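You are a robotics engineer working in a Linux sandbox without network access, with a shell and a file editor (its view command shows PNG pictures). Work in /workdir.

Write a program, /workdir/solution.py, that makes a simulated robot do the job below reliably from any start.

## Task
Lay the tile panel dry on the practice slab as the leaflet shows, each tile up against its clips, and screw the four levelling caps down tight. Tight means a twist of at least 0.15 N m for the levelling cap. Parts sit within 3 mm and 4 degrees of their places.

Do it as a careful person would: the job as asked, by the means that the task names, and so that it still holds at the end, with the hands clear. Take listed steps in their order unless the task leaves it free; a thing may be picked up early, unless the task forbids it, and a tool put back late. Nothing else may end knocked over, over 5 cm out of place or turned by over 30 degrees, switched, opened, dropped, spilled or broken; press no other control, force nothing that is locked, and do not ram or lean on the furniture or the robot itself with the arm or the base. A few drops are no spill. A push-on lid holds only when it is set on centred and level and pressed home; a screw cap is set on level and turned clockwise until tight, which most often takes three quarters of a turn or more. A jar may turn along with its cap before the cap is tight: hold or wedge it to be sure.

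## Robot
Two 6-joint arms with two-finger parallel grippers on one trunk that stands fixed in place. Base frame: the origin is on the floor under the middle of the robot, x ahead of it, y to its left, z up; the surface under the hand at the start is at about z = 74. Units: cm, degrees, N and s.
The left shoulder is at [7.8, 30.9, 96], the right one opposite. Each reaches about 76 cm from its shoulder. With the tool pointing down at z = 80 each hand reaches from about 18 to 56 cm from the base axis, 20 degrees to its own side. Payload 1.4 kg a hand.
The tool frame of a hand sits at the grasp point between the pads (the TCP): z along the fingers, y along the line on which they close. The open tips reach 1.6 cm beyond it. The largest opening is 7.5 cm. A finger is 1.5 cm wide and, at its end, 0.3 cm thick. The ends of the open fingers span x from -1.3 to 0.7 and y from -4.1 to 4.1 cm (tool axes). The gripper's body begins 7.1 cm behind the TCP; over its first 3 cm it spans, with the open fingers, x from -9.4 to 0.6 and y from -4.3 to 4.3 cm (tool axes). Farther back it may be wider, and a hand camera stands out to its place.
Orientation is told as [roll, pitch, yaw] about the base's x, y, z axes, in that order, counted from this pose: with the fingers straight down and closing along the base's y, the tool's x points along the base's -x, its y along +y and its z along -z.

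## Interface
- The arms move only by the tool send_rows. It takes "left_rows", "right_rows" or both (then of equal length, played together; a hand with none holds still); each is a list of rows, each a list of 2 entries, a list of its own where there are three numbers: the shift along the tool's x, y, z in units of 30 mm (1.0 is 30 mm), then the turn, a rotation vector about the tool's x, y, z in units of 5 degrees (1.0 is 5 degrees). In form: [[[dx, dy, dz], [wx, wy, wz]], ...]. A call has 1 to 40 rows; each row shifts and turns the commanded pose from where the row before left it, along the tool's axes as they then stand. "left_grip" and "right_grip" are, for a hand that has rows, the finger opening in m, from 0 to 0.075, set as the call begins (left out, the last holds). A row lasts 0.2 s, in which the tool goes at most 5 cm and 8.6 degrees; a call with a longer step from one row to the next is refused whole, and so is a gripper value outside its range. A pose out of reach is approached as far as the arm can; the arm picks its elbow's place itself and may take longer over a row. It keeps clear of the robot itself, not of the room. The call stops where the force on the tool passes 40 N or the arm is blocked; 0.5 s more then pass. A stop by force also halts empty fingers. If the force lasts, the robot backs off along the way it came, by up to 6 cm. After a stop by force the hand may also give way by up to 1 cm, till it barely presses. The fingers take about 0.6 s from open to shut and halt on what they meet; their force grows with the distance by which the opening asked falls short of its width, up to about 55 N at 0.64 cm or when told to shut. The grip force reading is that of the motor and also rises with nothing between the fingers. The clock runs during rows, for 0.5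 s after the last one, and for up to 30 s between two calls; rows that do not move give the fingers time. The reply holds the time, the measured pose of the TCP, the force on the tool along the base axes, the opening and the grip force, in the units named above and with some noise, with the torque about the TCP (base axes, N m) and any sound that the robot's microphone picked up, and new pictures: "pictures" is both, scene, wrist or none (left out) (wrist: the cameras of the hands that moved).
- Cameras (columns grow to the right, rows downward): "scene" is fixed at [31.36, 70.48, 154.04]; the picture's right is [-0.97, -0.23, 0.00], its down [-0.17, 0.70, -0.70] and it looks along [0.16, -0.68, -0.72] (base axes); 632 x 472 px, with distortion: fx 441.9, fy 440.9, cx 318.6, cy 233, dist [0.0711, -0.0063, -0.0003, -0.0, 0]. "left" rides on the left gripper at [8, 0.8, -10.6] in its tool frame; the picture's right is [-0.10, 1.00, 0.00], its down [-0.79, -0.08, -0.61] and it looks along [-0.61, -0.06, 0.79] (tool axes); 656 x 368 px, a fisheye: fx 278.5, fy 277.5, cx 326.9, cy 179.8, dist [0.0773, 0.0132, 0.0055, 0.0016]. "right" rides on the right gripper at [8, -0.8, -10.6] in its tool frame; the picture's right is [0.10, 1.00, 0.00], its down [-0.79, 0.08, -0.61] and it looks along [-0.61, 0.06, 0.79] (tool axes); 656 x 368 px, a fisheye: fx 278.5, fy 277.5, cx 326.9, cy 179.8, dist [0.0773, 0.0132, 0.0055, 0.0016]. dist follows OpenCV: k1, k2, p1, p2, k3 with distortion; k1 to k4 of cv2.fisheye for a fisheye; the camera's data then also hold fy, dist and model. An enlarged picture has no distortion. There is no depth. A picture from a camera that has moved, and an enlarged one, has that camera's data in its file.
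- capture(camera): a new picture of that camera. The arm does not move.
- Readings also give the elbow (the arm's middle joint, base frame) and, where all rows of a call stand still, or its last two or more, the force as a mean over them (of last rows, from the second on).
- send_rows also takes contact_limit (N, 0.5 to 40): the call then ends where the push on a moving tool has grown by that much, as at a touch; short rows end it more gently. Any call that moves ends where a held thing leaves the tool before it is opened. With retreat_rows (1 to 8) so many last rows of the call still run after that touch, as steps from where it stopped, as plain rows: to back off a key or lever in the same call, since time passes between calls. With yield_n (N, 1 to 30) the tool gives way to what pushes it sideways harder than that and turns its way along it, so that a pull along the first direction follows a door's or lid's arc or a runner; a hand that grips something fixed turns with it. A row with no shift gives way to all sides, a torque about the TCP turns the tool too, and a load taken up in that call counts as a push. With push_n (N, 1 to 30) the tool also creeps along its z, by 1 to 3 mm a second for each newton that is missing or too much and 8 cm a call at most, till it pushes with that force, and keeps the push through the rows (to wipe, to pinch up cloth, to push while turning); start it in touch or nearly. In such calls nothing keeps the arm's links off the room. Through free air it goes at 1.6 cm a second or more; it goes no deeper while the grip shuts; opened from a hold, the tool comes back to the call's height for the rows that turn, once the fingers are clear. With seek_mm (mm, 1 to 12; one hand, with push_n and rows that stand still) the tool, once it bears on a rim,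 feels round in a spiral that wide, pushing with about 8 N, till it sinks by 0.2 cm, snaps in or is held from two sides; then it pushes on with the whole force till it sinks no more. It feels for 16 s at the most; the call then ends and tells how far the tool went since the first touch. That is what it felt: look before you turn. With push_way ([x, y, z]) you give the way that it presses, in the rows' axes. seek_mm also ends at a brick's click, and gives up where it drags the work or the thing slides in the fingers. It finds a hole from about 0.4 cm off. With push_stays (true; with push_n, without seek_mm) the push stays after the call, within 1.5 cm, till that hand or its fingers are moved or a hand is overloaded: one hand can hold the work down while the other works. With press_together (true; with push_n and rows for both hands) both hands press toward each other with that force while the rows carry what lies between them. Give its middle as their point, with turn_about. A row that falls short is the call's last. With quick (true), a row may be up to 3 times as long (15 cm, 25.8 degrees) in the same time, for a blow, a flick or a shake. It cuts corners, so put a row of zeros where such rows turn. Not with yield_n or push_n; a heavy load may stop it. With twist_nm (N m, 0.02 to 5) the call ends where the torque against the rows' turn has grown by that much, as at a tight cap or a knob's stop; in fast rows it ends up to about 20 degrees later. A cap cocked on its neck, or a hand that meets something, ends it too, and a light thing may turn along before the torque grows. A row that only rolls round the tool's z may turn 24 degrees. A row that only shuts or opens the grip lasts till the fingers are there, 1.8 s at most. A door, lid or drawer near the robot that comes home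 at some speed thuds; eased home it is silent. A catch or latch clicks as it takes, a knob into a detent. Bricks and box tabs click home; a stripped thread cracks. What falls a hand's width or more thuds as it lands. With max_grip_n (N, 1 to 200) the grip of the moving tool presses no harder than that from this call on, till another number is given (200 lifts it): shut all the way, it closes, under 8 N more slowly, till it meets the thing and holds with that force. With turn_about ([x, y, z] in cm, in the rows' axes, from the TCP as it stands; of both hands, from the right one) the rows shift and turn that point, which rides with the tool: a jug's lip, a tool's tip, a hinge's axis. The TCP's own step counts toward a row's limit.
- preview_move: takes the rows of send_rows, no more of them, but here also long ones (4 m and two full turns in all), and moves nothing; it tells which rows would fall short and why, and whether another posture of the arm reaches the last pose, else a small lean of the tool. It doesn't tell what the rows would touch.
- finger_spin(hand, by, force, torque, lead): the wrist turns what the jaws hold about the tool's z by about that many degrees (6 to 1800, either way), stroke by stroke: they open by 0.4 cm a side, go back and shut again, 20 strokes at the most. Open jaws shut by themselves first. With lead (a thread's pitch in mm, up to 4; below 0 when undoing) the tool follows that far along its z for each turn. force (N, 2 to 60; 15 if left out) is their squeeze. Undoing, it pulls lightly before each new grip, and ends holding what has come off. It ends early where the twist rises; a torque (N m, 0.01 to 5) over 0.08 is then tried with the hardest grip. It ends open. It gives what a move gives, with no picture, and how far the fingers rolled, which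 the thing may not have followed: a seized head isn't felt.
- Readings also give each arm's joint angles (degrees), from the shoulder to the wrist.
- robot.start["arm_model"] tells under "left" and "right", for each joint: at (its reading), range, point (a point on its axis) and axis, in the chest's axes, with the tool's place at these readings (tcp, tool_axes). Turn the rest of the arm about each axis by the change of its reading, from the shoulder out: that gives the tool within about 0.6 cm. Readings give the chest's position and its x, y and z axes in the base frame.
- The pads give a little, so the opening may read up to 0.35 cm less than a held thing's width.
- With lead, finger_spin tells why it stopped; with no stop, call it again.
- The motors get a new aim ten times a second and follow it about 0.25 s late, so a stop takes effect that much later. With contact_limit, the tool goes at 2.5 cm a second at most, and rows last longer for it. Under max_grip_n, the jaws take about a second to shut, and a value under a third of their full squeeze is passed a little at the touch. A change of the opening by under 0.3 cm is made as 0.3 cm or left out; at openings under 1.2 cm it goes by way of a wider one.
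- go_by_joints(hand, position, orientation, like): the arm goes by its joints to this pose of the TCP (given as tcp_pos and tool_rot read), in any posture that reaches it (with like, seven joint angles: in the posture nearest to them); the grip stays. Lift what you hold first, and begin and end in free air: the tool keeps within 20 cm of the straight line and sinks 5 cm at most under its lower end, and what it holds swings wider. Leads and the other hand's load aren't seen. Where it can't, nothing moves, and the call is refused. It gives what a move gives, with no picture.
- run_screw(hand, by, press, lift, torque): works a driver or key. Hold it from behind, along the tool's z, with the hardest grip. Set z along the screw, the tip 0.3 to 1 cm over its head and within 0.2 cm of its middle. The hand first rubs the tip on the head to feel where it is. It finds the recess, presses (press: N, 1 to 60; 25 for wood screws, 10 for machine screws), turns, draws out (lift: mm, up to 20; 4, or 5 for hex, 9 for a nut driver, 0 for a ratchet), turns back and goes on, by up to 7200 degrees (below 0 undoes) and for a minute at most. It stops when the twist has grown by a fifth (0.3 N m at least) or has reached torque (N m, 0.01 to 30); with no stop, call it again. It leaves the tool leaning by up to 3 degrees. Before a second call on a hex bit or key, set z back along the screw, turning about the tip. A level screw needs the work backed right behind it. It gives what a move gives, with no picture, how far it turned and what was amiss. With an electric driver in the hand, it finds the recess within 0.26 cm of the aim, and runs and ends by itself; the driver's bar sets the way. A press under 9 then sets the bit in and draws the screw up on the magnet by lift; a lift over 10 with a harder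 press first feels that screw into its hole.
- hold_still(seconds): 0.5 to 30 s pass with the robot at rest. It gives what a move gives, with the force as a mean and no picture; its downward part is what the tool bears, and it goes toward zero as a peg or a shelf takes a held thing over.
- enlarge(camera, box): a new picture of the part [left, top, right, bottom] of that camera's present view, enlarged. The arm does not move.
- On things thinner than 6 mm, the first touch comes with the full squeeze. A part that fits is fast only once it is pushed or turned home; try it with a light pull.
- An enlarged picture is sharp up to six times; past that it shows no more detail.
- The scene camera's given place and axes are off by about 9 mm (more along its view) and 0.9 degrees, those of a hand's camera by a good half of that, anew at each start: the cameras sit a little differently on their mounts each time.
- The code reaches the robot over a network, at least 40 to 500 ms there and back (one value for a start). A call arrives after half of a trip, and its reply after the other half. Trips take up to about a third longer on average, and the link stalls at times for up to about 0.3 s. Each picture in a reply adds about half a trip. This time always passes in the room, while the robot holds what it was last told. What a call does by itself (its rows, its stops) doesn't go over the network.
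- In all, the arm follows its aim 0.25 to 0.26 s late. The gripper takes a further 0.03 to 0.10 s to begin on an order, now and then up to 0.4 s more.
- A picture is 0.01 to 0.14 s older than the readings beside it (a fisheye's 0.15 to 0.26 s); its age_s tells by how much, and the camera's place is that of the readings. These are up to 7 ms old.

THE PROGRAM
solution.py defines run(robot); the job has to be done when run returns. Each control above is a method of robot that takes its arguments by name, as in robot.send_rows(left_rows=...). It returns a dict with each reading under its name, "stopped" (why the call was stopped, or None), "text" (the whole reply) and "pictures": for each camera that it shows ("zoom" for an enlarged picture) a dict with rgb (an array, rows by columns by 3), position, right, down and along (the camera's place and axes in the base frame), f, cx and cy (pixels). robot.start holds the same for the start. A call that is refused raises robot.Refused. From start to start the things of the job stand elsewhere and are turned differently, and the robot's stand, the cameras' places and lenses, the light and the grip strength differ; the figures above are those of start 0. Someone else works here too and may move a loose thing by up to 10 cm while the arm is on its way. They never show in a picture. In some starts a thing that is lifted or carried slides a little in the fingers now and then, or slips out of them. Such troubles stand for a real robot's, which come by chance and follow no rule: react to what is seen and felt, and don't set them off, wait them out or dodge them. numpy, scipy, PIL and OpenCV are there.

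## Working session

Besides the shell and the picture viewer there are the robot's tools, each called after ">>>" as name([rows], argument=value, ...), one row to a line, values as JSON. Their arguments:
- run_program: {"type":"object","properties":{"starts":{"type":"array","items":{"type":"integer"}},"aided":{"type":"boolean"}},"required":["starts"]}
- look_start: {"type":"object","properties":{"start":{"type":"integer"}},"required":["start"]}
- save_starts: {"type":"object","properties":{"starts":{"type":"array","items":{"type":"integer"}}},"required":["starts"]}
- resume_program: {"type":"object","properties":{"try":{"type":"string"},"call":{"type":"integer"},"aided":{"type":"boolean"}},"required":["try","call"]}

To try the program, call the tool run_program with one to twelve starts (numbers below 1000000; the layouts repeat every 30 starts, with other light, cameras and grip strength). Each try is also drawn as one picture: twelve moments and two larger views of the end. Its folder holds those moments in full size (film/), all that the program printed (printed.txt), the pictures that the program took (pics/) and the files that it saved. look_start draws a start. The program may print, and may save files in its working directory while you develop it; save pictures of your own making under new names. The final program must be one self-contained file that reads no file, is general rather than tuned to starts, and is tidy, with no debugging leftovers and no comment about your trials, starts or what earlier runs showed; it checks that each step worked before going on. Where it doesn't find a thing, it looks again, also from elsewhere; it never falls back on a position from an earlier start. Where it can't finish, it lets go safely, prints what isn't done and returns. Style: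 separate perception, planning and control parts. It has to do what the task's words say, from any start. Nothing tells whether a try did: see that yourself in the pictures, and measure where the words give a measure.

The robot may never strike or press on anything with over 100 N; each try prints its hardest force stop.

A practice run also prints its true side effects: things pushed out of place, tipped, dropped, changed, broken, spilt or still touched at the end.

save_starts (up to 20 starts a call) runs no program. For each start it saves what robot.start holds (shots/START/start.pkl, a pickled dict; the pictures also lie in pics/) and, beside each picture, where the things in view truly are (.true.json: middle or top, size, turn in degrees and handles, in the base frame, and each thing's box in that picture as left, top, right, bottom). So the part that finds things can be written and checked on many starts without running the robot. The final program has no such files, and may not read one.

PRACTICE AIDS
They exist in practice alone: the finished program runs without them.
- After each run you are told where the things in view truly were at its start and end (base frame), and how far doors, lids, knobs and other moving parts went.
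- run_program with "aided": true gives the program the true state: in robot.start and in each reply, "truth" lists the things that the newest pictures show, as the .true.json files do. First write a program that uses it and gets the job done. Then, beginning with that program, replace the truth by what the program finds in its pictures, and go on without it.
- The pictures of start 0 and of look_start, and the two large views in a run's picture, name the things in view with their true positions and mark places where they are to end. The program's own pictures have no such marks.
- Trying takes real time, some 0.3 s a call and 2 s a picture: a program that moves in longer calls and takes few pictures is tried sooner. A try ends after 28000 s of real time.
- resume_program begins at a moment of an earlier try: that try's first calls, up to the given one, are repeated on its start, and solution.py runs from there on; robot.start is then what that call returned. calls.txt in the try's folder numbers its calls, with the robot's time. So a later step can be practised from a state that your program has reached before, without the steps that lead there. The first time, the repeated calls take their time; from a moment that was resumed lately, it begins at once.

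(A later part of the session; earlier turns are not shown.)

```bash
cd /workdir/dev; cat src/60_room* src/62_grips*
```

```text
# =============================================================================
# Planning: where the hand has room, and what the arms reach
# =============================================================================

HOPELESS = 30.0
BACK_OF_BENCH = 15.5
HAND_BODY = np.array([(x, y, z) for x in np.linspace(-9.4, 0.6, 8) for y in np.linspace(-4.3, 4.3, 7) for z in (-7.1, -10.1)
                      if x in (-9.4, 0.6) or abs(y) == 4.3]
                     + [(x, y, z) for x, z in ((9.0, -9.84), (10.5, -11.8), (5.0, -10.5)) for y in (-2.0, -0.7, 0.7, 2.0)]
                     + [(x - 4.4, y, z) for depth in (-14.0, -19.0) for x, y, z in ring(4.8, depth, 10)])


@functools.lru_cache(maxsize=64)
def finger_points(closed, opened):
    """Points along the edges of the fingers, over all the way between two openings."""
    sections = np.array(FINGER_SECTIONS[::-1]).T
    points = []
    for z in np.r_[np.linspace(FINGER_TIP, -1.4, 8), np.linspace(-2.0, -5.0, 5)]:
        least, greatest, thickness = (np.interp(z, sections[0], column) for column in sections[1:])
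        ys = np.linspace(closed / 2 + 0.1, opened / 2 + thickness, 3 if z > -1 else 2)
        points += [(x, side * y, z) for x in np.linspace(least, greatest, 3 if z > 1 else 2) for y in ys for side in (1, -1)]
    return np.array(points)


class Terrain:
    """The height of whatever lies about, as maps that are grown sideways by several margins.

    The boards are not looked for: their level counts everywhere, except round a part to be taken
    that is seen to lie lower."""

    CELL, LOW, HIGH = 0.15, np.array([-36.0, -68.0]), np.array([30.0, 66.0])
    MARGINS = (0.0, 0.1, 0.35, 0.7, 1.6)

    def __init__(self, parts, taken=None):
        heights = np.full(np.ceil((self.HIGH - self.LOW) / self.CELL).astype(int), BOARD_Z, np.float32)
        self._raise(heights, Part(SLAB, np.eye(4)))
        for centres, half, depth in (POCKETS, POCKET_HALF, POCKET_DEPTH), (GROOVES, GROOVE_HALF, GROOVE_DEPTH):
            for centre in centres:
                heights[self._patch(np.array(oblong(*half, 0.0, centre)))[0]] = -depth
        for part in parts:
            self._raise(heights, part)
        if taken is not None:
            self._sink(heights, taken)
        self.maps = np.stack([cv2.dilate(heights, cv2.getStructuringElement(cv2.MORPH_ELLIPSE, (size, size)))
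                              for size in (2 * round(margin / self.CELL) + 1 for margin in self.MARGINS)])

    def _cells(self, points):
        return ((np.clip(points[..., :2], self.LOW, self.HIGH - self.CELL) - self.LOW) / self.CELL).astype(int)

    def _patch(self, corners, border=0.0):
        """The cells round some points, and where they lie."""
        low, high = self._cells(corners.min(axis=0) - border), self._cells(corners.max(axis=0) + border) + 1
        cells = np.s_[low[0]:high[0], low[1]:high[1]]
        return cells, (np.stack(np.mgrid[cells], -1) + 0.5) * self.CELL + self.LOW

    def _raise(self, heights, part):
        for solid in part.kind.shape.solids:
            cells, places = self._patch(apply(part.pose, solid.corners))
            planes = solid.planes @ inverse(part.pose)
            slope = np.where(np.abs(planes[:, 2]) < 1e-4, 1e-4, planes[:, 2])
            levels = -(places @ planes[:, :2].T + planes[:, 3]) / slope
            top, bottom = levels[..., slope > 0].min(axis=-1), levels[..., slope < 0].max(axis=-1)
            heights[cells] = np.where(top > bottom, np.maximum(heights[cells], top), heights[cells])

    def _sink(self, heights, part):
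        corners = apply(part.pose, part.kind.shape.corners)
        patch, lowest = heights[self._patch(corners, 3.0)[0]], corners[:, 2].min()
        ground = (patch == BOARD_Z) | (patch < lowest + 0.15)
        patch[ground] = np.minimum(patch[ground], lowest)

    def heights(self, points, margin=0.0):
        cells = self._cells(points)
        return self.maps[self.MARGINS.index(margin)][cells[..., 0], cells[..., 1]]

    def gaps(self, poses, points, margins):
        """For each margin and each pose, the least height over the terrain of points that ride with it."""
        poses = np.float32(poses)
        placed = np.float32(points) @ poses[:, :3, :3].transpose(0, 2, 1) + poses[:, None, :3, 3]
        cells = self._cells(placed)
        index = cells[..., 0] * self.maps.shape[2] + cells[..., 1]
        return [(placed[..., 2] - self.maps[self.MARGINS.index(margin)].take(index)).min(axis=1) for margin in margins]

    def crowding(self, tools, closed, opened):
        """A cost for how near the hand comes to things, at each of some poses."""
        touch, close, near = (np.clip(-gap, 0, 1) for gap in self.gaps(tools, finger_points(closed, opened), (0.1, 0.35, 0.7)))
        body, round_body = self.gaps(tools, HAND_BODY, (0.7, 1.6))
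        front = (tools[:, 0, :3] @ HAND_BODY[::5].T).max(axis=1) + tools[:, 0, 3]
        return (45 * touch + 2.0 * np.minimum(4 * close, 1) + 0.5 * np.minimum(4 * near, 1) + 40 * np.clip(0.6 - body, 0, 1)
                + np.clip(1 - round_body / 2.2, 0, 1) ** 2 + (np.maximum(front - BACK_OF_BENCH, 0) / 4) ** 2)


def strain(calibration, tools):
    """A cost for how near poses of the tool bring an arm to the ends of its joints."""
    joints = calibration.rough_joints(tools)
    spare = np.minimum(joints - LOWEST_JOINTS, HIGHEST_JOINTS - joints)
    cost = (np.maximum(1 - spare / (12, 12, 18, 10, 25, 12), 0) ** 2).sum(axis=-1) * 1.5
    return np.where(spare.min(axis=-1) > 4.0, cost, np.inf)


def viewpoint(calibration, point, distance, yaw, tilt, roll=0.0):
    """A pose from which the hand's camera sees a point, turned as nearly as asked as the arm allows."""
    options = list(itertools.product((0, -20, 20, -40, 40), (0, -10, 10, 20, 30), (0, 3, 6, 10, 15, 20)))
    inward = unit((calibration.base[:3, :3] @ calibration.linkage.shoulder + calibration.base[:3, 3] - point) * (1, 1, 0))
    tools = []
    for more_yaw, more_tilt, back in options:
        rotation = tool_rotation(yaw + more_yaw, tilt + more_tilt, roll)
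        position = point + inward * back - rotation @ (calibration.camera()[:3, 3] + distance * unit((-0.37, 0, 0.93)))
        tools.append(pose(np.maximum(position, (-np.inf, -np.inf, 6.5)), rotation))
    costs = strain(calibration, np.array(tools)) + ((np.array(options) / (30, 18, 6)) ** 2).sum(axis=1)
    return tools[np.argmin(costs)] if np.isfinite(costs.min()) else None


def passage(calibration, terrain, start, goal, points, headroom=1.3):
    """Postures from one to another, raised so that points that ride with the tool clear the terrain."""
    count = 3 + int(np.abs(goal - start).max() / 4)
    postures = np.linspace(start, goal, count)
    for _ in range(2):
        tools = np.array([calibration.tool(posture, 0.0) for posture in postures])
        lifts = ndimage.maximum_filter1d(np.maximum(headroom - terrain.gaps(tools, points, (1.6,))[0], 0), 3)
        for posture, lift in zip(postures, lifts):
            posture += np.degrees(lift / (calibration.linkage.levers(posture)[1] + 40)) * np.array([0, -1, 0, 1, 0, 0])
    return [*np.minimum(postures, HIGHEST_JOINTS - 2), goal]


# =============================================================================
# Planning: how parts can be held, and where they go
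# =============================================================================

@functools.cache
def symmetries(kind):
    """The turns that leave a part looking the same."""
    turns = [flat_pose((0, 0, 0), yaw) for yaw in range(0, 360, 15 if kind is CAP else 180)]
    if kind is TRIM:
        turns += [turned_about(p, X_AXIS * 180, kind.shape.centre) for p in turns]
    return np.array(turns)


@dataclass(eq=False)
class Grip:
    """The tool's pose in a part's frame, and the part's width between the pads."""
    tool: np.ndarray
    width: float
    cost: float = 0.0

    def opening(self, gap):
        """An opening that leaves a gap on either side; the jaws make no narrow opening exactly."""
        return min(max(self.width + 2 * gap, 1.3), WIDEST_OPENING)


def pinch(yaw, tilt, point, width, cost=0.0, tips=None):
    """A grip with the middle of the pads at a point or, if given, with the fingertips at that height."""
    rotation = tool_rotation(yaw, tilt)
    tool = pose(point - rotation[:, 2] * 0.8, rotation)
    if tips is not None:
        tool[2, 3] += tips - apply(tool, [(-0.6, 0, FINGER_TIP), (0.6, 0, FINGER_TIP)])[:, 2].min()
    return Grip(tool, width, cost + min(max(abs(tilt - 10) - 12, 0) / 25, 1.3) ** 2)


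@functools.cache
def grips(kind):
    tilts = (-15, 0, 10, 20, 30, 38, 46)
    if kind.sort == "tile":
        return [pinch(90, tilt, (0, along, 0), 5.0, (along / 4) ** 2, 0.2) for tilt in tilts for along in (-3, -1.5, 0, 1.5, 3)]
    if kind is TRIM:
        pairs = list(itertools.product(tilts, range(-6, 7, 2)))
        upright = [pinch(0, tilt, (along, 0, 0), 1.0, (along / 4.5) ** 2, 0.6) for tilt, along in pairs]
        lying = [pinch(0, tilt, (along, 0, 0), 1.3, (along / 4.5) ** 2, -0.3) for tilt, along in pairs]
        return upright + [Grip(pose(kind.shape.centre, turn(X_AXIS * 90)) @ grip.tool, grip.width, grip.cost) for grip in lying]
    tilts += (58, 72, 90, 110, 135, 160, 180, -30, -50, -70, -90, -110, -130, -155)
    if kind is CLIP:
        options = [pinch(yaw, tilt, (0, 0, height), width, cost + abs(height - 2.2))
                   for yaw, width, cost in ((90, 0.29, 0.0), (0, 1.46, 0.3)) for tilt in tilts for height in (2.2, 2.6)]
        options += [pinch(yaw, tilt, (0, 0, 0.1), width, 1.5) for yaw, width in ((90, 3.0), (0, 3.6))
                    for tilt in tilts if abs(tilt) > 60]
    else:
        options = [pinch(0, tilt, (0, 0, height), width, cost) for tilt in tilts
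                   for height, width, cost in ((2.4, 2.6, 0.0), (2.9, 2.6, 0.6), (0.3, 3.76, 1.5))]
    return [grip for grip in options
            if kind.shape.distance(apply(grip.tool, finger_points(grip.width, grip.width))).min() > 0.04]


@functools.cache
def approaches(kind, grip):
    """The tool's poses in the part's frame from which a grip comes about, and their costs.
    A trim may be taken with the hand rolled over, for reach: it squares up between the pads."""
    tools, costs = [grip.tool], [0.0]
    for roll in (12, -12, 22, -22, 32, -32) if kind is TRIM else ():
        down = -UP if grip.width < 1.1 else Y_AXIS
        rolled = turned_about(grip.tool, X_AXIS * roll, kind.shape.centre)
        deepest = (apply(rolled, finger_points(grip.width, grip.opening(0.65))) @ down).max()
        tools.append(shifted(rolled, down * ((kind.shape.corners @ down).max() - 0.15 - deepest)))
        costs.append(0.6 + abs(roll) / 12)
    return np.array(tools), np.array(costs)


@dataclass
class Stage:
    """A part's pose on its way, the point on which it bears there, and the way it is pushed against its guides."""
    pose: np.ndarray
    point: np.ndarray
    push: np.ndarray


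@dataclass(eq=False)
class Way:
    """How a part comes to rest: from that height down to its first stage, then on through the others.
    A way that binds the part can't be gone back."""
    stages: list
    height: float
    rest: np.ndarray
    cost: float = 0.0
    binds: bool = False

    @property
    def poses(self):
        return np.array([shifted(self.stages[0].pose, UP * self.height)] + [stage.pose for stage in self.stages])


def straight_down(end, rest):
    return Way([Stage(end, end[:3, 3], np.zeros(3))], 2.0, rest)


def edge_first(rest, half, toward, steps, height, cost=0.0):
    """A way on which a part leans toward a corner of its place, touches down a little short of it
    and slides up to the guides there. Each step has the leans toward x and toward y, and by how
    much the part is short in x and in y."""
    toward, stages = np.array([*toward, 0.0]), []
    corner, guided = toward * (*half, 0.0), np.array([*steps[0][1], 0.0]) > 0
    for leans, short in steps:
        leans, short = np.array([*leans, 0.0]), np.array([*short, 0.0])
        leaning = turned_about(rest, np.cross(UP, toward * leans), rest[:3, 3] + corner)
        stages.append(Stage(shifted(leaning, -toward * short), rest[:3, 3] + corner * (leans > 0) - toward * short,
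                            toward * (guided & (short == 0))))
    return Way(stages, height, rest, cost)


@dataclass(eq=False)
class Place:
    """Where a part belongs, and the ways of bringing it there. outward points to where a tile that
    has to be pushed up to its clips comes from."""
    name: str
    kind: Kind
    pose: np.ndarray
    ways: list
    outward: np.ndarray = None
    part: Part = None
    tries: int = 0
    tight: bool = False

    def error(self, part):
        """The twist from this place to a part."""
        turns = [turn_vector(rotation @ self.pose[:3, :3].T) for rotation in (part.pose @ symmetries(self.kind))[:, :3, :3]]
        return np.r_[part.centre - apply(self.pose, self.kind.shape.centre), min(turns, key=norm)]

    def levelled(self, part):
        """The pose that a part has if it lies level, as it does in this place."""
        return moved(self.pose, self.error(part) * (1, 1, self.kind is CAP, 0, 0, 1))

    def excess(self, part):
        """By how much a part's errors pass their limits. A cap may stand anywhere on its thread."""
        error = self.error(part)
        if self.kind is CAP:
            error[2] -= np.clip(error[2], 0, THREAD_LENGTH)
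        return np.abs(error) - SEATING_LIMITS[self.kind.sort]

    def admits(self, part):
        return bool((self.excess(part) < 0).all())

    def is_plain(self, part):
        """Whether a part has been measured well enough to tell if it sits in this place."""
        excess, sigmas = self.excess(part), np.sqrt(np.diag(part.spread))
        return (excess > 2 * sigmas).any() or (excess < -sigmas).all()

    def gap(self, part):
        """How far a tile that lies flat in line with its clips has to be pushed to be up against them."""
        error = self.error(part)
        if self.outward is None or np.any(np.abs(error) > (2.0, 0.45, 0.3, 2.0, 3.0, 10.0)):
            return 0.0
        return error[:3] @ self.outward + 4.5 * math.radians(abs(error[5]))

    def borders(self, other):
        return other is not self and norm(other.pose[:2, 3] - self.pose[:2, 3]) < 8


CORNERS = list(itertools.product((1, -1), repeat=2))
SEATING_LIMITS = {"trim": (0.22, 0.22, 0.2, 8.0, 0.9, 1.5), "clip": (0.17, 0.17, 0.2, 2.4, 2.4, 3.5),
                  "tile": (0.27, 0.28, 0.23, 1.7, 2.6, 3.0), "cap": (0.45, 0.45, 0.4, 10.0, 10.0, 180.0)}
FINGER_ROOM = 0.7


def trim_place(x, y):
    rest = flat_pose((x, y, -GROOVE_DEPTH))
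    steps = [((1.3, 15), (0.35, 0.28)), ((1.3, 15), (0, 0.28)), ((0, 15), (0, 0.28)), ((0, 14), (0, 0)), ((0, 3), (0, 0))]
    ways = [edge_first(rest, (7.85, 0.5), corner, steps, 2.0) for corner in CORNERS]
    return Place(f"the edge trim at y = {y:.0f}", TRIM, rest, ways)


def clip_place(x, y):
    rest = flat_pose((x, y, -POCKET_DEPTH))
    ways = [edge_first(rest, (1.5, 1.8), corner, [(leans, (0.36, 0.36)), (leans, (0, 0))], 2.0, (max(leans) - 6) / 15)
            for corner in CORNERS for leans in ((6, 6), (13, 6), (6, 13))]
    return Place(f"the clip at x = {x:.0f}, y = {y:.0f}", CLIP, rest, ways)


def tile_place(kind, row, column):
    """Tiles of the middle row go down between the clips' straps. The others are set down a little
    farther out, where a finger has room, and are then pushed up to their clips."""
    rest = flat_pose((row * ROW_PITCH, column * TILE_PITCH, 0.0))
    start, ends = shifted(rest, X_AXIS * row * FINGER_ROOM), [-column] if column else (1, -1)
    rolls = [(1, 0)] + [(side, roll) for side in (1, -1) for roll in ((7, 14, 20) if row else (6,))]
    ways = [edge_first(start, (2.5, 5.0), (side, end), [((roll, 7), (0, 0.33)), ((roll, 7), (0, 0)), ((roll, 0.5), (0, 0))],
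                       2.2 if row else 3.6, roll / 12) for end in ends for side, roll in rolls]
    name = f"the {kind.name} in the {('near', 'middle', 'far')[row + 1]} row at y = {rest[1, 3]:.0f}"
    return Place(name, kind, shifted(rest, -X_AXIS * row * 0.05), ways, X_AXIS * row if row else None)


def cap_place(x, y):
    """A cap is set on its thread and given a first turn."""
    rest = flat_pose((x, y, TILE_THICKNESS))
    top = rest[:3, 3] + UP * THREAD_LENGTH
    stages = [Stage(flat_pose(top, yaw), top, np.zeros(3)) for yaw in (0, -50)]
    return Place(f"the cap at x = {x:.0f}, y = {y:.0f}", CAP, rest, [Way(stages, 1.5, stages[-1].pose, binds=True)])


def leaflet_steps():
    """The places of each step, in the leaflet's order."""
    rows = (0, (WHITE, BLACK, WHITE)), (1, (GREEN, WHITE, GREEN)), (-1, (GREEN, WHITE, GREEN))
    return [[trim_place(*groove) for groove in GROOVES], [clip_place(*pocket) for pocket in POCKETS],
            *([tile_place(kind, row, column) for kind, column in zip(kinds, (1, 0, -1))] for row, kinds in rows),
            [cap_place(*pocket) for pocket in POCKETS]]
```

```bash
cd /workdir/dev; cat src/64_routes* src/66_pushes*
```

```text
# =============================================================================
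# Planning: which arm takes a part how, and where it is set down in between if it has to be
# =============================================================================

PICK_GAPS, RELEASE_GAP, RELAY_COST = ((0.65, 0.0), (0.25, 1.0)), 0.2, 2.0


def backed_off(tools, height):
    """Poses above others, in the plane of the pads."""
    closing = tools[..., :3, 1]
    return shifted(tools, unit(UP - closing * closing[..., 2:]) * height)


def pick_hover(tools):
    return backed_off(tools, 5.0)


def pick_costs(calibration, terrain, tools, grip, gap):
    costs = np.maximum(strain(calibration, tools), strain(calibration, pick_hover(tools))) + tools[..., 2, 1] ** 2
    costs[tools[..., 2, 2] > -0.4] = np.inf
    possible = np.isfinite(costs)
    costs[possible] += terrain.crowding(tools[possible], grip.width, grip.opening(gap))
    return costs


def put_costs(calibration, terrain, tools, grip):
    """Costs of ways, given by the tool's poses along them in the last axis but two."""
    costs = strain(calibration, tools).max(axis=-1)
    possible = np.isfinite(costs)
    costs[possible] += terrain.crowding(tools[possible][:, -1], grip.width, grip.opening(RELEASE_GAP))
    return costs


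def spare_spots(part, terrain):
    """Poses in which a part can rest on the slab or on laid tiles, and a cost for each."""
    shape, lying = part.kind.shape, part.kind.sort in ("cap", "clip") and lean_of(part.pose) > 60
    rotations = [turn(UP * yaw) for yaw in range(0, 180, {"cap": 180, "clip": 45}.get(part.kind.sort, 30))]
    rotations += [turn(UP * yaw) @ part.pose[:3, :3] for yaw in range(0, 360, 30) if lying]
    spots, costs = [], []
    for rotation in rotations:
        skin = (shape.skin[0] - shape.centre) @ rotation.T
        bottom = ((shape.corners - shape.centre) @ rotation.T)[:, 2].min()
        for x, y in itertools.product(np.arange(-8.5, 9, 2.83), np.arange(-13.5, 14, 3.0)):
            under = terrain.heights(skin + (x, y, 0))
            level = under.max()
            if (-0.1 < level < TILE_THICKNESS + 0.25 and (under > level - 0.15).mean() > 0.8
                    and terrain.heights(skin + (x, y, 0), 0.7).max() < level + 0.15):
                spots.append(pose((x, y, level - bottom) - rotation @ shape.centre, rotation))
                costs.append(0.7 * (level > 0.5) + 0.5 * (under < level - 0.15).mean())
    return np.array(spots).reshape(-1, 4, 4), np.array(costs)


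def release_leans(kind):
    """Leans from which a part falls onto its underside when it is let go, with their costs."""
    angles = {"tile": (12,), "trim": (15, 30), "clip": (20, 38), "cap": (15, 28)}[kind.sort]
    axes = {"tile": (X_AXIS, Y_AXIS), "trim": (X_AXIS,), "clip": (X_AXIS, Y_AXIS), "cap": (Y_AXIS,)}[kind.sort]
    leans = []
    for axis, angle, sign in itertools.product(axes, angles, (1, -1)):
        leaning = pose(rotation=turn(axis * angle * sign))
        leans.append((shifted(leaning, UP * (0.1 - apply(leaning, kind.shape.corners)[:, 2].min())), 1.0 + angle / 20))
    return leans


@dataclass
class Pick:
    arm: object
    grip: Grip
    tool: np.ndarray
    opening: float
    cost: float


def grip_made(part, pick, tool, opening):
    """The grip that has come about where the fingers have shut with the tool at this pose.
    The part has squared up between the pads; a trim's width tells on which of its sides."""
    planned = inverse(pick.grip.tool)
    centre = apply(planned, part.kind.shape.centre)
    found = turned_about(planned, Y_AXIS * twist_between(np.eye(4), inverse(tool) @ pick.tool)[4], centre)
    found, width = shifted(found, (apply(inverse(tool), part.centre) - centre) * (1, 0, 1)), pick.grip.width
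    if part.kind is TRIM and (opening > 1.03) != (width > 1.1):
        found, width = leant(TRIM, found, [X_AXIS * 90])[0], 2.3 - width
    return Grip(inverse(found), width)


@dataclass
class Put:
    """poses: those of the way, turned as the part is held."""
    way: Way
    poses: np.ndarray
    cost: float
    is_final: bool


class Route:
    """The best means of bringing one part to a place: straight there, or over spare spots from
    which the other arm, or another grip, takes it on."""

    def __init__(self, arms, part, place, others):
        self.arms, self.part, self.place, self.others = arms, part, place, others
        self.turns, self.grips = symmetries(part.kind), grips(part.kind)
        self.terrain = Terrain(others)
        self.spots, self.onward, self.leans = np.zeros((0, 4, 4)), np.zeros(0), [(np.eye(4), 0.0)]
        self.holds = list(itertools.product(arms, self.grips))
        self.remaining = np.array([self._to_place(arm, grip)[0].min() for arm, grip in self.holds])
        self.picks = self._picks()
        self.tried_relays = False

    def _picks(self, begun=None):
        terrain, picks = Terrain(self.others, self.part), []
        for arm, grip in self.holds:
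            tools, extras = approaches(self.part.kind, grip)
            tools = self.part.pose @ self.turns[:, None] @ tools
            if begun is not None:
                extras = extras + np.minimum(np.linalg.norm((tools - begun) * (4, 4, 4, 1), axis=(-2, -1)) / 2, 1.0)
            options = [(pick_costs(arm.calibration, terrain, tools, grip, gap) + extras + extra, gap) for gap, extra in PICK_GAPS]
            costs, gap = min(options, key=lambda option: option[0].min())
            failures = self.part.failed_grips
            cost = costs.min() + grip.cost + 1.5 * failures.count((arm.hand, grip)) + 0.5 * len(failures)
            picks.append(Pick(arm, grip, tools[lowest_at(costs)], grip.opening(gap), cost))
        return picks

    def _to_place(self, arm, grip):
        """Costs and tool poses by way and turn."""
        ways = self.place.ways
        tools = np.array([way.poses for way in ways])[:, None] @ (self.turns @ grip.tool)[:, None]
        return put_costs(arm.calibration, self.terrain, tools, grip) + [[way.cost] for way in ways], tools

    def _to_spots(self, arm, grip):
        """Costs and final tool poses by spot, lean and turn."""
        upright = self.spots[:, 2, 2] > 0.9
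        tools = self.spots[:, None, None] @ (self.turns @ np.array([lean for lean, _ in self.leans])[:, None] @ grip.tool)
        costs = put_costs(arm.calibration, self.terrain, np.stack([shifted(tools, UP * 2), tools], -3), grip)
        costs[~upright, 1:] = np.inf
        return costs + [[cost] for _, cost in self.leans], tools

    def _from_spots(self, arm, grip):
        tools = self.spots[:, None] @ (self.turns @ grip.tool)
        return pick_costs(arm.calibration, self.terrain, tools, grip, PICK_GAPS[0][0]).min(axis=1) + grip.cost

    def allow_relays(self):
        """Works out for each spare spot, and from that for each hold, the cost of the rest of the way."""
        self.tried_relays = True
        self.spots, spot_costs = spare_spots(self.part, self.terrain)
        if len(self.spots) == 0:
            return
        taking, direct = np.array([self._from_spots(*hold) for hold in self.holds]), self.remaining
        for leans in [], release_leans(self.part.kind):
            self.leans += leans
            leaving = np.array([self._to_spots(*hold)[0].min(axis=(1, 2)) for hold in self.holds])
            for _ in range(4):
                self.onward = (taking + self.remaining[:, None]).min(axis=0) + spot_costs + RELAY_COST
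                self.remaining = np.minimum(direct, (leaving + self.onward).min(axis=1))
            if self.cost < 9:
                break

    @property
    def cost(self):
        return min(pick.cost + remaining for pick, remaining in zip(self.picks, self.remaining))

    def pick(self):
        """The best way to take the part; None if there is none."""
        costs = [pick.cost + remaining for pick, remaining in zip(self.picks, self.remaining)]
        return self.picks[np.argmin(costs)] if min(costs) < HOPELESS else None

    def renew(self, others, begun):
        """The best pick after a closer look; the one that is begun is kept unless another is much better."""
        self.others, self.terrain = others, Terrain(others)
        self.picks = self._picks(begun.tool)
        return self.pick()

    def put(self, arm, grip, aside=False):
        """The best way to set the part down from a hold, if asked on a spare spot; None if there is none."""
        costs, tools = self._to_place(arm, grip)
        costs += HOPELESS * aside
        best = lowest_at(costs)
        put = Put(self.place.ways[best[0]], tools[best] @ inverse(grip.tool), costs[best], True)
        if put.cost > RELAY_COST + 2 and not self.tried_relays:
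            self.allow_relays()
        if len(self.spots):
            costs, tools = self._to_spots(arm, grip)
            costs += np.minimum(self.onward, 20.0)[:, None, None]
            best = lowest_at(costs)
            if costs[best] < put.cost:
                way = straight_down(tools[best] @ inverse(grip.tool), self.spots[best[0]])
                put = Put(way, way.poses, costs[best], False)
        return put if put.cost < 2 * HOPELESS else None


def best_route(arms, candidates, parts, place):
    """The cheapest route to a place for any of some parts."""
    routes = [Route(arms, part, place, [other for other in parts if other is not part]) for part in candidates]
    routes.sort(key=lambda route: min(pick.cost for pick in route.picks))
    if min(route.cost for route in routes) > RELAY_COST + 1.5:
        routes[0].allow_relays()
    return min(routes, key=lambda route: route.cost)


# =============================================================================
# Planning: pushing a part along with both fingertips
# =============================================================================

PUSH_RUN_UP = 0.5


@dataclass
class Push:
    """tool: the pose at which the fingers just touch the part."""
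    arm: object
    tool: np.ndarray
    direction: np.ndarray
    opening: float
    cost: float


def plan_push(arms, terrain, point, direction, opening, heights):
    """Fingers side by side behind a point of a part's side, which reaches over these heights."""
    sections = np.array(FINGER_SECTIONS[::-1]).T
    zs = np.arange(FINGER_TIP, -2.0, -0.05)
    profile = np.concatenate([np.c_[np.interp(zs, sections[0], xs), 0 * zs, zs] for xs in sections[1:3]])
    yaw, pushes = math.degrees(math.atan2(direction[1], direction[0])), []
    for arm, about, tilt in itertools.product(arms, (0, 180), (-15, 0, 10, 20, 27, 34, 40, 46)):
        rotation = tool_rotation(yaw + about, tilt)
        points = profile @ rotation.T
        lift = heights[0] - points[:, 2].min()
        front = (points[points[:, 2] + lift < heights[1]] @ direction).max()
        tool = pose((*(point - direction * front)[:2], lift), rotation)
        start = shifted(tool, -direction * PUSH_RUN_UP)
        overhang = max(tilt if about else 42 - tilt, 0)
        cost = (strain(arm.calibration, np.array([start, shifted(start, UP * 3), shifted(tool, direction * 1.5)])).max()
                + terrain.crowding(start[None], opening, opening)[0] + (overhang / 35) ** 2 + max(tilt - 25, 0) / 40)
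        pushes.append(Push(arm, tool, direction, opening, cost))
    best = min(pushes, key=lambda push: push.cost)
    return best if best.cost < HOPELESS else None


# =============================================================================
# Planning: turning a cap, stroke by stroke
# =============================================================================

STROKE_STEP, LONGEST_STROKE = 10, 180
CAP_GRIP_HEIGHT = 2.4


@dataclass
class Stroke:
    """A clockwise turn by an angle about the upright axis through a cap's foot.
    tool is the pose at which it begins for a cap that is right down."""
    arm: object
    foot: np.ndarray
    tool: np.ndarray
    angle: float
    opening: float
    cost: float

    @property
    def grip_point(self):
        return apply(inverse(self.tool), self.foot + UP * CAP_GRIP_HEIGHT)

    def at(self, angle, height):
        """The tool's pose for a cap at that height; the fingertips stay clear of its flange."""
        return shifted(turned_about(self.tool, -UP * angle, self.foot), UP * max(height, 0.2))

    def angle_of(self, tool):
        return self.angle / 2 - twist_between(self.at(self.angle / 2, 0.0), tool)[5]

    def arc(self, start, end, height, pitch=0.0):
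        angles = np.linspace(start, end, 2 + int(abs(end - start) / STROKE_STEP))[1:]
        return [self.at(angle, height - pitch * (angle - start) / 360) for angle in angles]


def plan_stroke(arms, parts, foot):
    """The stroke that is longest without straining the arm or crowding the hand."""
    terrain = Terrain([part for part in parts if norm(part.centre[:2] - foot[:2]) > 1])
    turns, strokes = np.array([flat_pose(foot, yaw) for yaw in range(200, -201, -STROKE_STEP)]), []
    for arm, tilt, gap in itertools.product(arms, (0, 10, 17, 24, 31, 38, 46, 52), (0.55, 0.35)):
        grip = pinch(0, tilt, (0, 0, CAP_GRIP_HEIGHT), 2.6)
        tools, opening = turns @ grip.tool, grip.opening(gap)
        costs = np.maximum(*(strain(arm.calibration, shifted(tools, UP * height)) for height in (0.0, THREAD_LENGTH + 3)))
        costs += terrain.crowding(tools, grip.width, opening) + tilt / 100 + 0.55 - gap
        for steps in range(3, LONGEST_STROKE // STROKE_STEP + 1):
            worst = np.lib.stride_tricks.sliding_window_view(costs, steps + 1).max(axis=1)
            strokes.append(Stroke(arm, foot, tools[worst.argmin()], steps * STROKE_STEP, opening, worst.min() + 16 / steps))
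    best = min(strokes, key=lambda stroke: stroke.cost)
    return best if best.cost < HOPELESS else None
```

```bash
cd /workdir/dev; cat src/70_arm* src/80_skills*
```

```text
# =============================================================================
# Control: moving a soft arm whose joints stick
# =============================================================================

ROW_SHIFT, ROW_TURN, MOST_ROWS = 30.0 / 10, 5.0, 40
JOINT_STIFFNESS = np.array([0.7, 1.4, 1.4, 0.11, 0.11, 0.11])


def read_pose(reply, hand):
    rotation = Rotation.from_euler("xyz", reply[hand + "_tool_rot"], degrees=True).as_matrix()
    return pose(reply[hand + "_tcp_pos"], rotation @ FINGERS_DOWN)


def eased(count):
    """Shares of a way for that many rows, starting and ending gently."""
    speeds = np.minimum(np.minimum(np.arange(1, count + 1), np.arange(count, 0, -1)), 3)
    return np.cumsum(speeds) / speeds.sum()


class Stopped(Exception):
    """The robot has ended a move by itself: the hand met something, or lost what it held."""


class Lag:
    """By how many degrees each joint trails its command, learnt by a Kalman filter for each.

    The terms are a middle, the friction against either way, the growth of both with the lever of
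    the hand's weight, and the sag under a load."""

    USUAL = [(0.03, -0.13, -0.38, 0.08, -0.03, 0.03), (0.35, 1.47, 0.9, 0.75, 0.7, 0.63),
             (0.0, -0.1, 0.0, 0.0, 0.35, 0.0), (0.0, 0.28, 0.0, 0.15, 0.0, 0.0), (1.0,) * 6]
    SIGMAS = [(0.1, 0.12, 0.22, 0.15, 0.07, 0.1), (0.05, 0.07, 0.1, 0.1, 0.05, 0.06),
              (0.0, 0.1, 0.25, 0.2, 0.15, 0.0), (0.0, 0.05, 0.2, 0.1, 0.05, 0.0), (0.35,) * 6]
    SCATTER = np.array([0.12, 0.22, 0.33, 0.26, 0.13, 0.14])

    def __init__(self):
        self.weights = np.array(self.USUAL).T
        self.spread = np.array([np.diag(sigmas ** 2) for sigmas in np.array(self.SIGMAS).T])

    @staticmethod
    def terms(directions, levers, sag):
        return np.stack([np.ones(6), directions, levers / 10, directions * levers / 10, sag], 1)

    def lead(self, *state):
        return (self.weights * self.terms(*state)).sum(axis=1)

    def learn(self, trails, directions, levers, sag):
        terms = self.terms(directions, levers, sag)
        misfits = trails - (self.weights * terms).sum(axis=1)
        for j in np.flatnonzero(directions):
            shared = self.spread[j] @ terms[j]
            expected = terms[j] @ shared + self.SCATTER[j] ** 2
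            gain = shared / max(expected, misfits[j] ** 2 / 6)
            self.weights[j] += gain * misfits[j]
            self.spread[j] -= np.outer(gain, shared)


class Arm:
    """One arm. It leads its commands by the joints' lag, and by what they give under a force.

    load is the weight in the hand and its point in the tool frame; bend is the part of the
    command that makes the tool press on something. The command is reckoned from the rows sent,
    and drifts; reckoned counts the calls since it was last set outright."""

    def __init__(self, robot, hand):
        self.robot, self.hand, self.side = robot, hand, 1 if hand == "left" else -1
        start = robot.start
        self.linkage = Linkage(self.side, start["chest position"])
        self.eye = Eye(self.linkage, start["pictures"][hand], read_pose(start, hand))
        self.calibration, self.lag = self.eye.calibration, Lag()
        self.load, self.bend, self.came, self.reckoned = None, np.zeros(6), np.zeros(6), 0
        self.aim = read_pose(start, hand)
        self.joints, self.slack = self.linkage.joints(self.aim), np.zeros(6)
        self._take(start)
        self.goal = self.posture

    @property
    def tool(self):
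        return self.calibration.tool(self.joints, self.slack)

    @property
    def posture(self):
        """The joints' readings without their play."""
        return self.joints - self.calibration.play * self.slack

    @property
    def command(self):
        return self.linkage.joints(self.aim)

    def _take(self, reply):
        """Takes up the readings of a reply; the joints and the tool's pose refine each other."""
        coarse = np.delete(reply[self.hand + "_joint angles"], 2)
        weights = 1 / np.array([0.006] * 3 + [0.03] * 3)
        slope = derivative(self.linkage.tool, coarse) * weights[:, None]
        misfit = twist_between(self.linkage.tool(coarse), read_pose(reply, self.hand)) * weights
        joints = coarse + np.linalg.solve(slope.T @ slope + np.eye(6) / 0.03 ** 2, slope.T @ misfit)
        self.slack = np.clip(self.slack + (joints - self.joints) / self.calibration.play, -1, 1)
        self.calibration.travel(joints - self.joints)
        self.joints, self.opening = joints, reply[self.hand + "_grip_width"]
        self.force, self.moment = np.array(reply[self.hand + "_contact_force"]), np.array(reply[self.hand + "_moment"])  # DEV
        return reply

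    def give(self, posture, force, point):
        """By how much the joints give when the tool exerts a force (N) at a point of its own frame."""
        slope = derivative(lambda joints: self.calibration.tool(joints, 0.0) @ pose(point), posture)
        return slope[:3].T @ np.degrees(force) / 100 / JOINT_STIFFNESS

    def _burden(self, posture):
        """The levers of the hand's weight, and the sag under the load."""
        sag = np.zeros(6) if self.load is None else self.give(posture, UP * self.load[0], self.load[1])
        return self.linkage.levers(posture), sag

    def _rows(self, aims):
        rows = []
        for aim in aims:
            step = inverse(self.aim) @ aim
            shift, spin = step[:3, 3], turn_vector(step[:3, :3])
            parts = max(1, math.ceil(norm(shift) / 4.9), math.ceil(norm(spin) / 8.5))
            for i in range(parts):
                along = turn(spin * i / parts).T @ shift / parts
                rows.append([(along / ROW_SHIFT).tolist(), (spin / parts / ROW_TURN).tolist()])
            self.aim = aim
        return rows

    def send(self, commands, opening=None, **options):
        """Plays joint commands as rows. Gives the last reply."""
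        self.came, self.reckoned = np.zeros(6), self.reckoned + 1
        rows = self._rows([self.linkage.tool(np.clip(command, LOWEST_JOINTS + 0.5, HIGHEST_JOINTS - 0.5))
                           for command in commands])
        if opening is not None:
            options[self.hand + "_grip"] = min(max(opening, 0.0), WIDEST_OPENING) / 100
        for first in range(0, len(rows), MOST_ROWS):
            try:
                reply = self._take(self.robot.send_rows(**{self.hand + "_rows": rows[first:first + MOST_ROWS]}, **options))
                reason = reply["stopped"] or ("out of reach" in reply["text"] and "out of reach")
            except self.robot.Refused as refusal:
                reason = f"refused: {refusal}"
            if reason:
                self.take_aim()
                raise Stopped(reason)
        return reply

    def _at_ease(self):
        """The command with which the arm stays where it is and presses on nothing."""
        return self.joints + self.lag.lead(np.zeros(6), *self._burden(self.joints))

    def set_command(self, joints):
        """Sets the command outright, to joint angles near the present ones. Gives whether the robot took it."""
        aim = self.linkage.tool(joints)
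        angles = Rotation.from_matrix(aim[:3, :3] @ FINGERS_DOWN).as_euler("xyz", degrees=True)
        before = self.tool  # DEV
        try:
            self._take(self.robot.go_by_joints(hand=self.hand, position=aim[:3, 3].tolist(), orientation=angles.tolist(),
                                               like=np.insert(self.joints, 2, 0.0).tolist()))
        except self.robot.Refused:
            print("   refused")  # DEV
            return False
        REC.note(tag="sync", hand=self.hand, calls=self.reckoned, jump=twist_between(before, self.tool))  # DEV
        self.aim, self.reckoned = aim, 0
        return True

    def take_aim(self):
        """Sets the command anew where the arm stands. The robot changes it by itself whenever either arm is stopped."""
        joints = np.clip(self._at_ease(), LOWEST_JOINTS + 3, HIGHEST_JOINTS - 3)
        if not any(self.set_command(joints + lift * np.array([0, -1, 0.5, 0, 0, 0])) for lift in (0.0, 0.5, 1.5, 3.0)):
            self.aim, self.reckoned = self.linkage.tool(self.joints), math.inf
        self.goal, self.bend = self.posture, np.zeros(6)

    def cancel_drift(self, calls):
        if self.reckoned >= calls:
            self.set_command(self.command)

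    def relax(self):
        """Takes the push out of the arm, so that it stays put when it is freed."""
        self.send([self._at_ease()])
        self.goal, self.bend = self.posture, np.zeros(6)

    def follow(self, postures, speeds, opening=None, press=None, **options):
        """Moves through the postures, to each at about so many cm a row. Gives the ways the joints last turned.

        press is a force and its point; it builds up on the way, and the arm then goes on from its
        last goal rather than from where it is, and so keeps its push. With a limit on their
        squeeze among the options, the jaws get to their opening before the arm sets out."""
        way = np.array([self.posture if press is None else self.goal, *postures])
        bend = np.zeros(6) if press is None else self.give(way[-1], *press)
        tools = [self.linkage.tool(posture) for posture in way]
        steps = [twist_between(a, b) for a, b in zip(tools, tools[1:])]
        lengths = np.cumsum([0.0] + [max(norm(step[:3]) / speed, norm(step[3:]) / min(4 * speed, 7.5), 1e-6)
                                     for step, speed in zip(steps, np.broadcast_to(speeds, len(steps)))])
        count = math.ceil(max(lengths[-1] + min(lengths[-1], 2), np.abs(bend - self.bend).max() / 0.8))
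        shares = np.r_[0, eased(count)]
        timed = np.stack([np.interp(shares * lengths[-1], lengths, angles) for angles in way.T], 1)
        commands, directions, run = self._led(timed)
        commands += self.bend + np.outer(shares, bend - self.bend)
        self.send([self.command, *commands] if "max_grip_n" in options else commands, opening, **options)
        self.goal, self.bend = way[-1], bend
        if press is None:
            self.slack = np.where(run > 1.5, directions, self.slack)
        REC.note(tag="follow", hand=self.hand, q=self.joints, cmd=self.command, goal=self.goal, dirs=directions, run=run, bend=bend, slack=self.slack, load=self.load, press=press, tool=self.tool)  # DEV
        return directions * (run > 1.0)

    def _led(self, timed):
        """Commands that lead each joint along its timed angles. Small turns back are left out."""
        ahead, directions, run = self.command - self.bend - timed[0], np.zeros(6), np.zeros(6)
        commands, held, burden = [], timed[0].copy(), self._burden(timed[-1])
        for i, posture in enumerate(timed[1:], 1):
            coming = np.sign(timed[i:] - timed[i - 1:-1])
            same_way = np.cumprod(coming == coming[0], axis=0).sum(axis=0)
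            stretch = timed[i - 1 + same_way, np.arange(6)] - held
            going = (np.abs(stretch) > 0.08) | (coming[0] == directions)
            going &= (posture - held) * coming[0] > 0
            run = np.where(going, np.where(coming[0] == directions, run, 0) + np.abs(posture - held), run)
            directions = np.where(going, coming[0], directions)
            ahead = np.where(going, self.lag.lead(directions, *burden) + self.calibration.play * directions, ahead)
            if i == 1:
                commands.append(held + ahead)
            held = np.where(going, posture, held)
            commands.append(held + ahead)
        return np.array(commands), directions, run

    def travel(self, postures, speeds, opening=None):
        """Moves through free air, so that the lag can be learnt once the arm has come to rest.
        If it ends far off, the command is not what it was reckoned to be."""
        self.came = self.follow(postures, speeds, opening)
        if norm(twist_between(self.linkage.tool(self.posture), self.linkage.tool(self.goal))[:3]) > 1.0:
            print("   far off", twist_between(self.linkage.tool(self.posture), self.linkage.tool(self.goal)))  # DEV
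            self.take_aim()
            self.follow(postures[-1:], 1.0)

    def glide(self, tools, speeds, opening=None, press=None, **options):
        """Moves the tool along straight lines through some poses."""
        postures, paces = [], []
        start = self.tool if press is None else self.calibration.tool(self.goal, 0.0)
        for a, b, speed in zip([start, *tools], tools, np.broadcast_to(speeds, len(tools))):
            twist = twist_between(a, b)
            count = 1 + int(max(norm(twist[:3]) / 1.5, norm(twist[3:]) / 5))
            postures += [self.calibration.joints(moved(a, twist * (i + 1) / count)) for i in range(count)]
            paces += [speed] * count
        self.follow(postures, paces, opening, press, **options)

    def grip(self, opening, **options):
        self.send([self.command], opening, **options)

    def picture(self):
        """A picture from the hand's camera once the arm has come to rest."""
        came, pictures = self.came, self.send([self.command], pictures="wrist")["pictures"]
        REC.note(tag="lag", hand=self.hand, trail=self.command - self.joints, came=came, burden=self._burden(self.joints), lead=self.lag.lead(came, *self._burden(self.joints)), weights=self.lag.weights.copy())  # DEV
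        self.lag.learn(self.command - self.joints, came, *self._burden(self.joints))
        return (pictures if self.hand in pictures else self.robot.capture(camera=self.hand)["pictures"])[self.hand]

    def look(self, closely=None):
        """Takes a picture and, if points are given, an enlarged one round them."""
        look = self.eye.look([self.picture()], self.joints, self.slack, self.opening)
        if closely is not None:
            self.enlarge(look, closely)
        return look

    def enlarge(self, look, points):
        wide = look.views[0]
        pixels = wide.project(look.in_camera(points))
        half = np.clip(np.ptp(pixels, axis=0).max() / 2 + 12, 60, 150)
        middle = np.clip((pixels.min(axis=0) + pixels.max(axis=0)) / 2, half, wide.size - half)
        box = [int(v) for v in (*(middle - half), *(middle + half))]
        look.views.append(View(self.robot.enlarge(camera=self.hand, box=box)["pictures"]["zoom"], self.eye.grey))


# =============================================================================
# Control: looking about
# =============================================================================

PARKING = (28.0, 42.0, 96.0)
FIRST_VIEWS = [((36, 12, 97), -20, 10), ((34, 22, 104), -30, 25), ((36, 4, 102), 0, 20), ((40, 26, 98), -55, 10)]
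SLAB_VIEWS = [(24, -30, 10, 0), (20, -85, 0, 12), (22, 45, 15, -10), (19, 0, 28, 0)]
BOARD_VIEWS = [(6, 26, 10), (6, 38, 10), (-13, 38, 0), (-13, 26, 0)]
CLOSE_VIEWS = [(-80, 0), (0, 0), (-45, 15), (40, 10)]


class Lookout:
    """Both arms, one at a time, and the scene that they keep in view. held is the part in the
    busy arm's hand and grip tells how it sits there; taken tells how it sat when it was taken, or last slid."""

    def __init__(self, robot):
        self.arms = [Arm(robot, hand) for hand in ("left", "right")]
        self.scene = Scene()
        self.busy = list(self.arms)
        self.held = self.grip = self.taken = None

    def _move(self, arm, posture, opening=None):
        points = [finger_points(*sorted((round(arm.opening, 1), round(opening or arm.opening, 1)))), HAND_BODY]
        if self.held is not None:
            shape = self.held.kind.shape
            points.append(apply(inverse(self.grip.tool), np.r_[shape.corners, shape.points]))
        way = passage(arm.calibration, Terrain(self.scene.others(self.held)), arm.posture, posture, np.concatenate(points))
        arm.travel(way, [2.5] + [3.0 if self.held else 4.0] * (len(way) - 3) + [1.2, 1.2], opening)

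    def park(self, arm):
        self._move(arm, arm.linkage.joints(pose(np.multiply(PARKING, (1, arm.side, 1)), tool_rotation(0))))
        self.busy.remove(arm)

    def use(self, arm):
        for other in [other for other in self.busy if other is not arm]:
            self.park(other)
        if arm not in self.busy:
            arm.take_aim()
        self.busy = [arm]

    def travel(self, arm, tool, opening=None):
        self.use(arm)
        if self.held is None:
            arm.cancel_drift(20)
        self._move(arm, arm.calibration.joints(tool), opening)

    def look(self, arm, closely=None):
        """Takes pictures, and corrects the arm's calibration if the slab shows in them."""
        look = arm.look(closely)
        if self.held is not None:
            self.held.pose = look.tool @ inverse(self.grip.tool)
        before = look.tool  # DEV
        look.anchored = arm.eye.learn_from_slab(look, self.scene.parts)
        REC.note(tag="look", hand=arm.hand, eye=look.eye, tool=look.tool, pred=before, ok=look.anchored, fit=arm.eye.last and (arm.eye.last.agreement, arm.eye.last.seen), grey=arm.eye.grey, w=look.opening, nv=len(look.views), parts=[(p.kind.name, p.pose, p.placed) for p in self.scene.parts])  # DEV
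        return look

    def view(self, arm, point, distance, yaw, tilt, roll=0.0, closely=None):
        """A look at a point, or None where the arm can't get one."""
        tool = viewpoint(arm.calibration, np.array(point, float), distance, yaw, tilt, roll)
        if tool is None:
            return None
        self.travel(arm, tool, WIDEST_OPENING)
        return self.look(arm, closely)

    def find_slab(self, arm):
        self.use(arm)
        for position, yaw, tilt in FIRST_VIEWS:
            if arm.eye.knows_slab:
                break
            tool = pose(np.multiply(position, (1, arm.side, 1)), tool_rotation(yaw * arm.side, tilt))
            self._move(arm, arm.linkage.joints(tool), WIDEST_OPENING)
            arm.eye.find_slab(arm.picture(), arm.joints, arm.slack, arm.opening)
        return arm.eye.knows_slab

    def calibrate(self, arm):
        """Learns the arm's errors from looks at the slab and at its own fingers."""
        fingers_seen = 0
        for distance, yaw, tilt, roll in SLAB_VIEWS:
            look = self.view(arm, (0, 3 * arm.side, 0), distance, yaw * arm.side, tilt, roll * arm.side)
            if look is not None and fingers_seen < 2:
                arm.enlarge(look, apply(look.tool, [(0, 4.5, 1.5), (0, -4.5, -2)]))
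                fingers_seen += arm.eye.learn_from_fingers(look)

    def survey(self, arm):
        for x, y, tilt in BOARD_VIEWS:
            look = self.view(arm, (x, y * arm.side, BOARD_Z), 30, 0, tilt)
            if look is not None:
                self.scene.update(look)

    def nearest_arm(self, point):
        """The arm whose shoulder is nearest to a point; the busy one is kept unless it is much farther."""
        return min(self.arms, key=lambda arm: norm(apply(arm.calibration.base, arm.linkage.shoulder) - point)
                   - 8 * (arm in self.busy))

    def search_round(self, point, kind):
        """Looks for what is lacking of a kind: first round a point, then all over the bench."""
        spots = [np.array((x, y, BOARD_Z)) for x in (-14, 0, 14) for y in range(-45, 46, 15)]
        spots.sort(key=lambda spot: norm(spot - point))
        for spot, yaw in [(point, 0), (point, 40), (point, -40)] + [(spot, 0) for spot in spots]:
            if kind not in self.scene.lacking():
                break
            look = self.view(self.nearest_arm(spot), spot, 26, yaw, 10)
            if look is not None:
                self.scene.update(look)
        return kind not in self.scene.lacking()

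    def inspect(self, place, part, from_here=False):
        """Looks at a part from one side after another till it is plain whether it sits in a place.
        Gives None if it does not show."""
        guess, looks, credits = part.pose, [], []
        for yaw, tilt in [(None, None)] * from_here + CLOSE_VIEWS:
            corners = apply(part.pose, part.kind.shape.corners)
            arm = self.busy[0] if yaw is None else self.nearest_arm(part.centre)
            look = self.look(arm, corners) if yaw is None else self.view(
                arm, part.centre, 15 + part.kind.shape.radius / 2, yaw * arm.side, tilt, closely=corners)
            if look is None or not look.anchored:
                print(f"   #{REC.n} inspect", yaw, "no look" if look is None else "not anchored")  # DEV
                continue
            looks.append(look)
            credits = self.scene.refine(part, guess, looks)
            print(f"   #{REC.n} inspect", yaw, np.array(credits), place.error(part), "sd", np.sqrt(np.diag(part.spread)), place.admits(part), place.is_plain(part)); REC.note(tag="rest", kind=part.kind.name, pose=part.pose, place=place.pose)  # DEV
            if sum(credits) > (1.0 if part.kind is TRIM else 0.75) and place.is_plain(part):
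                break
        return place.admits(part) if credits else None
```

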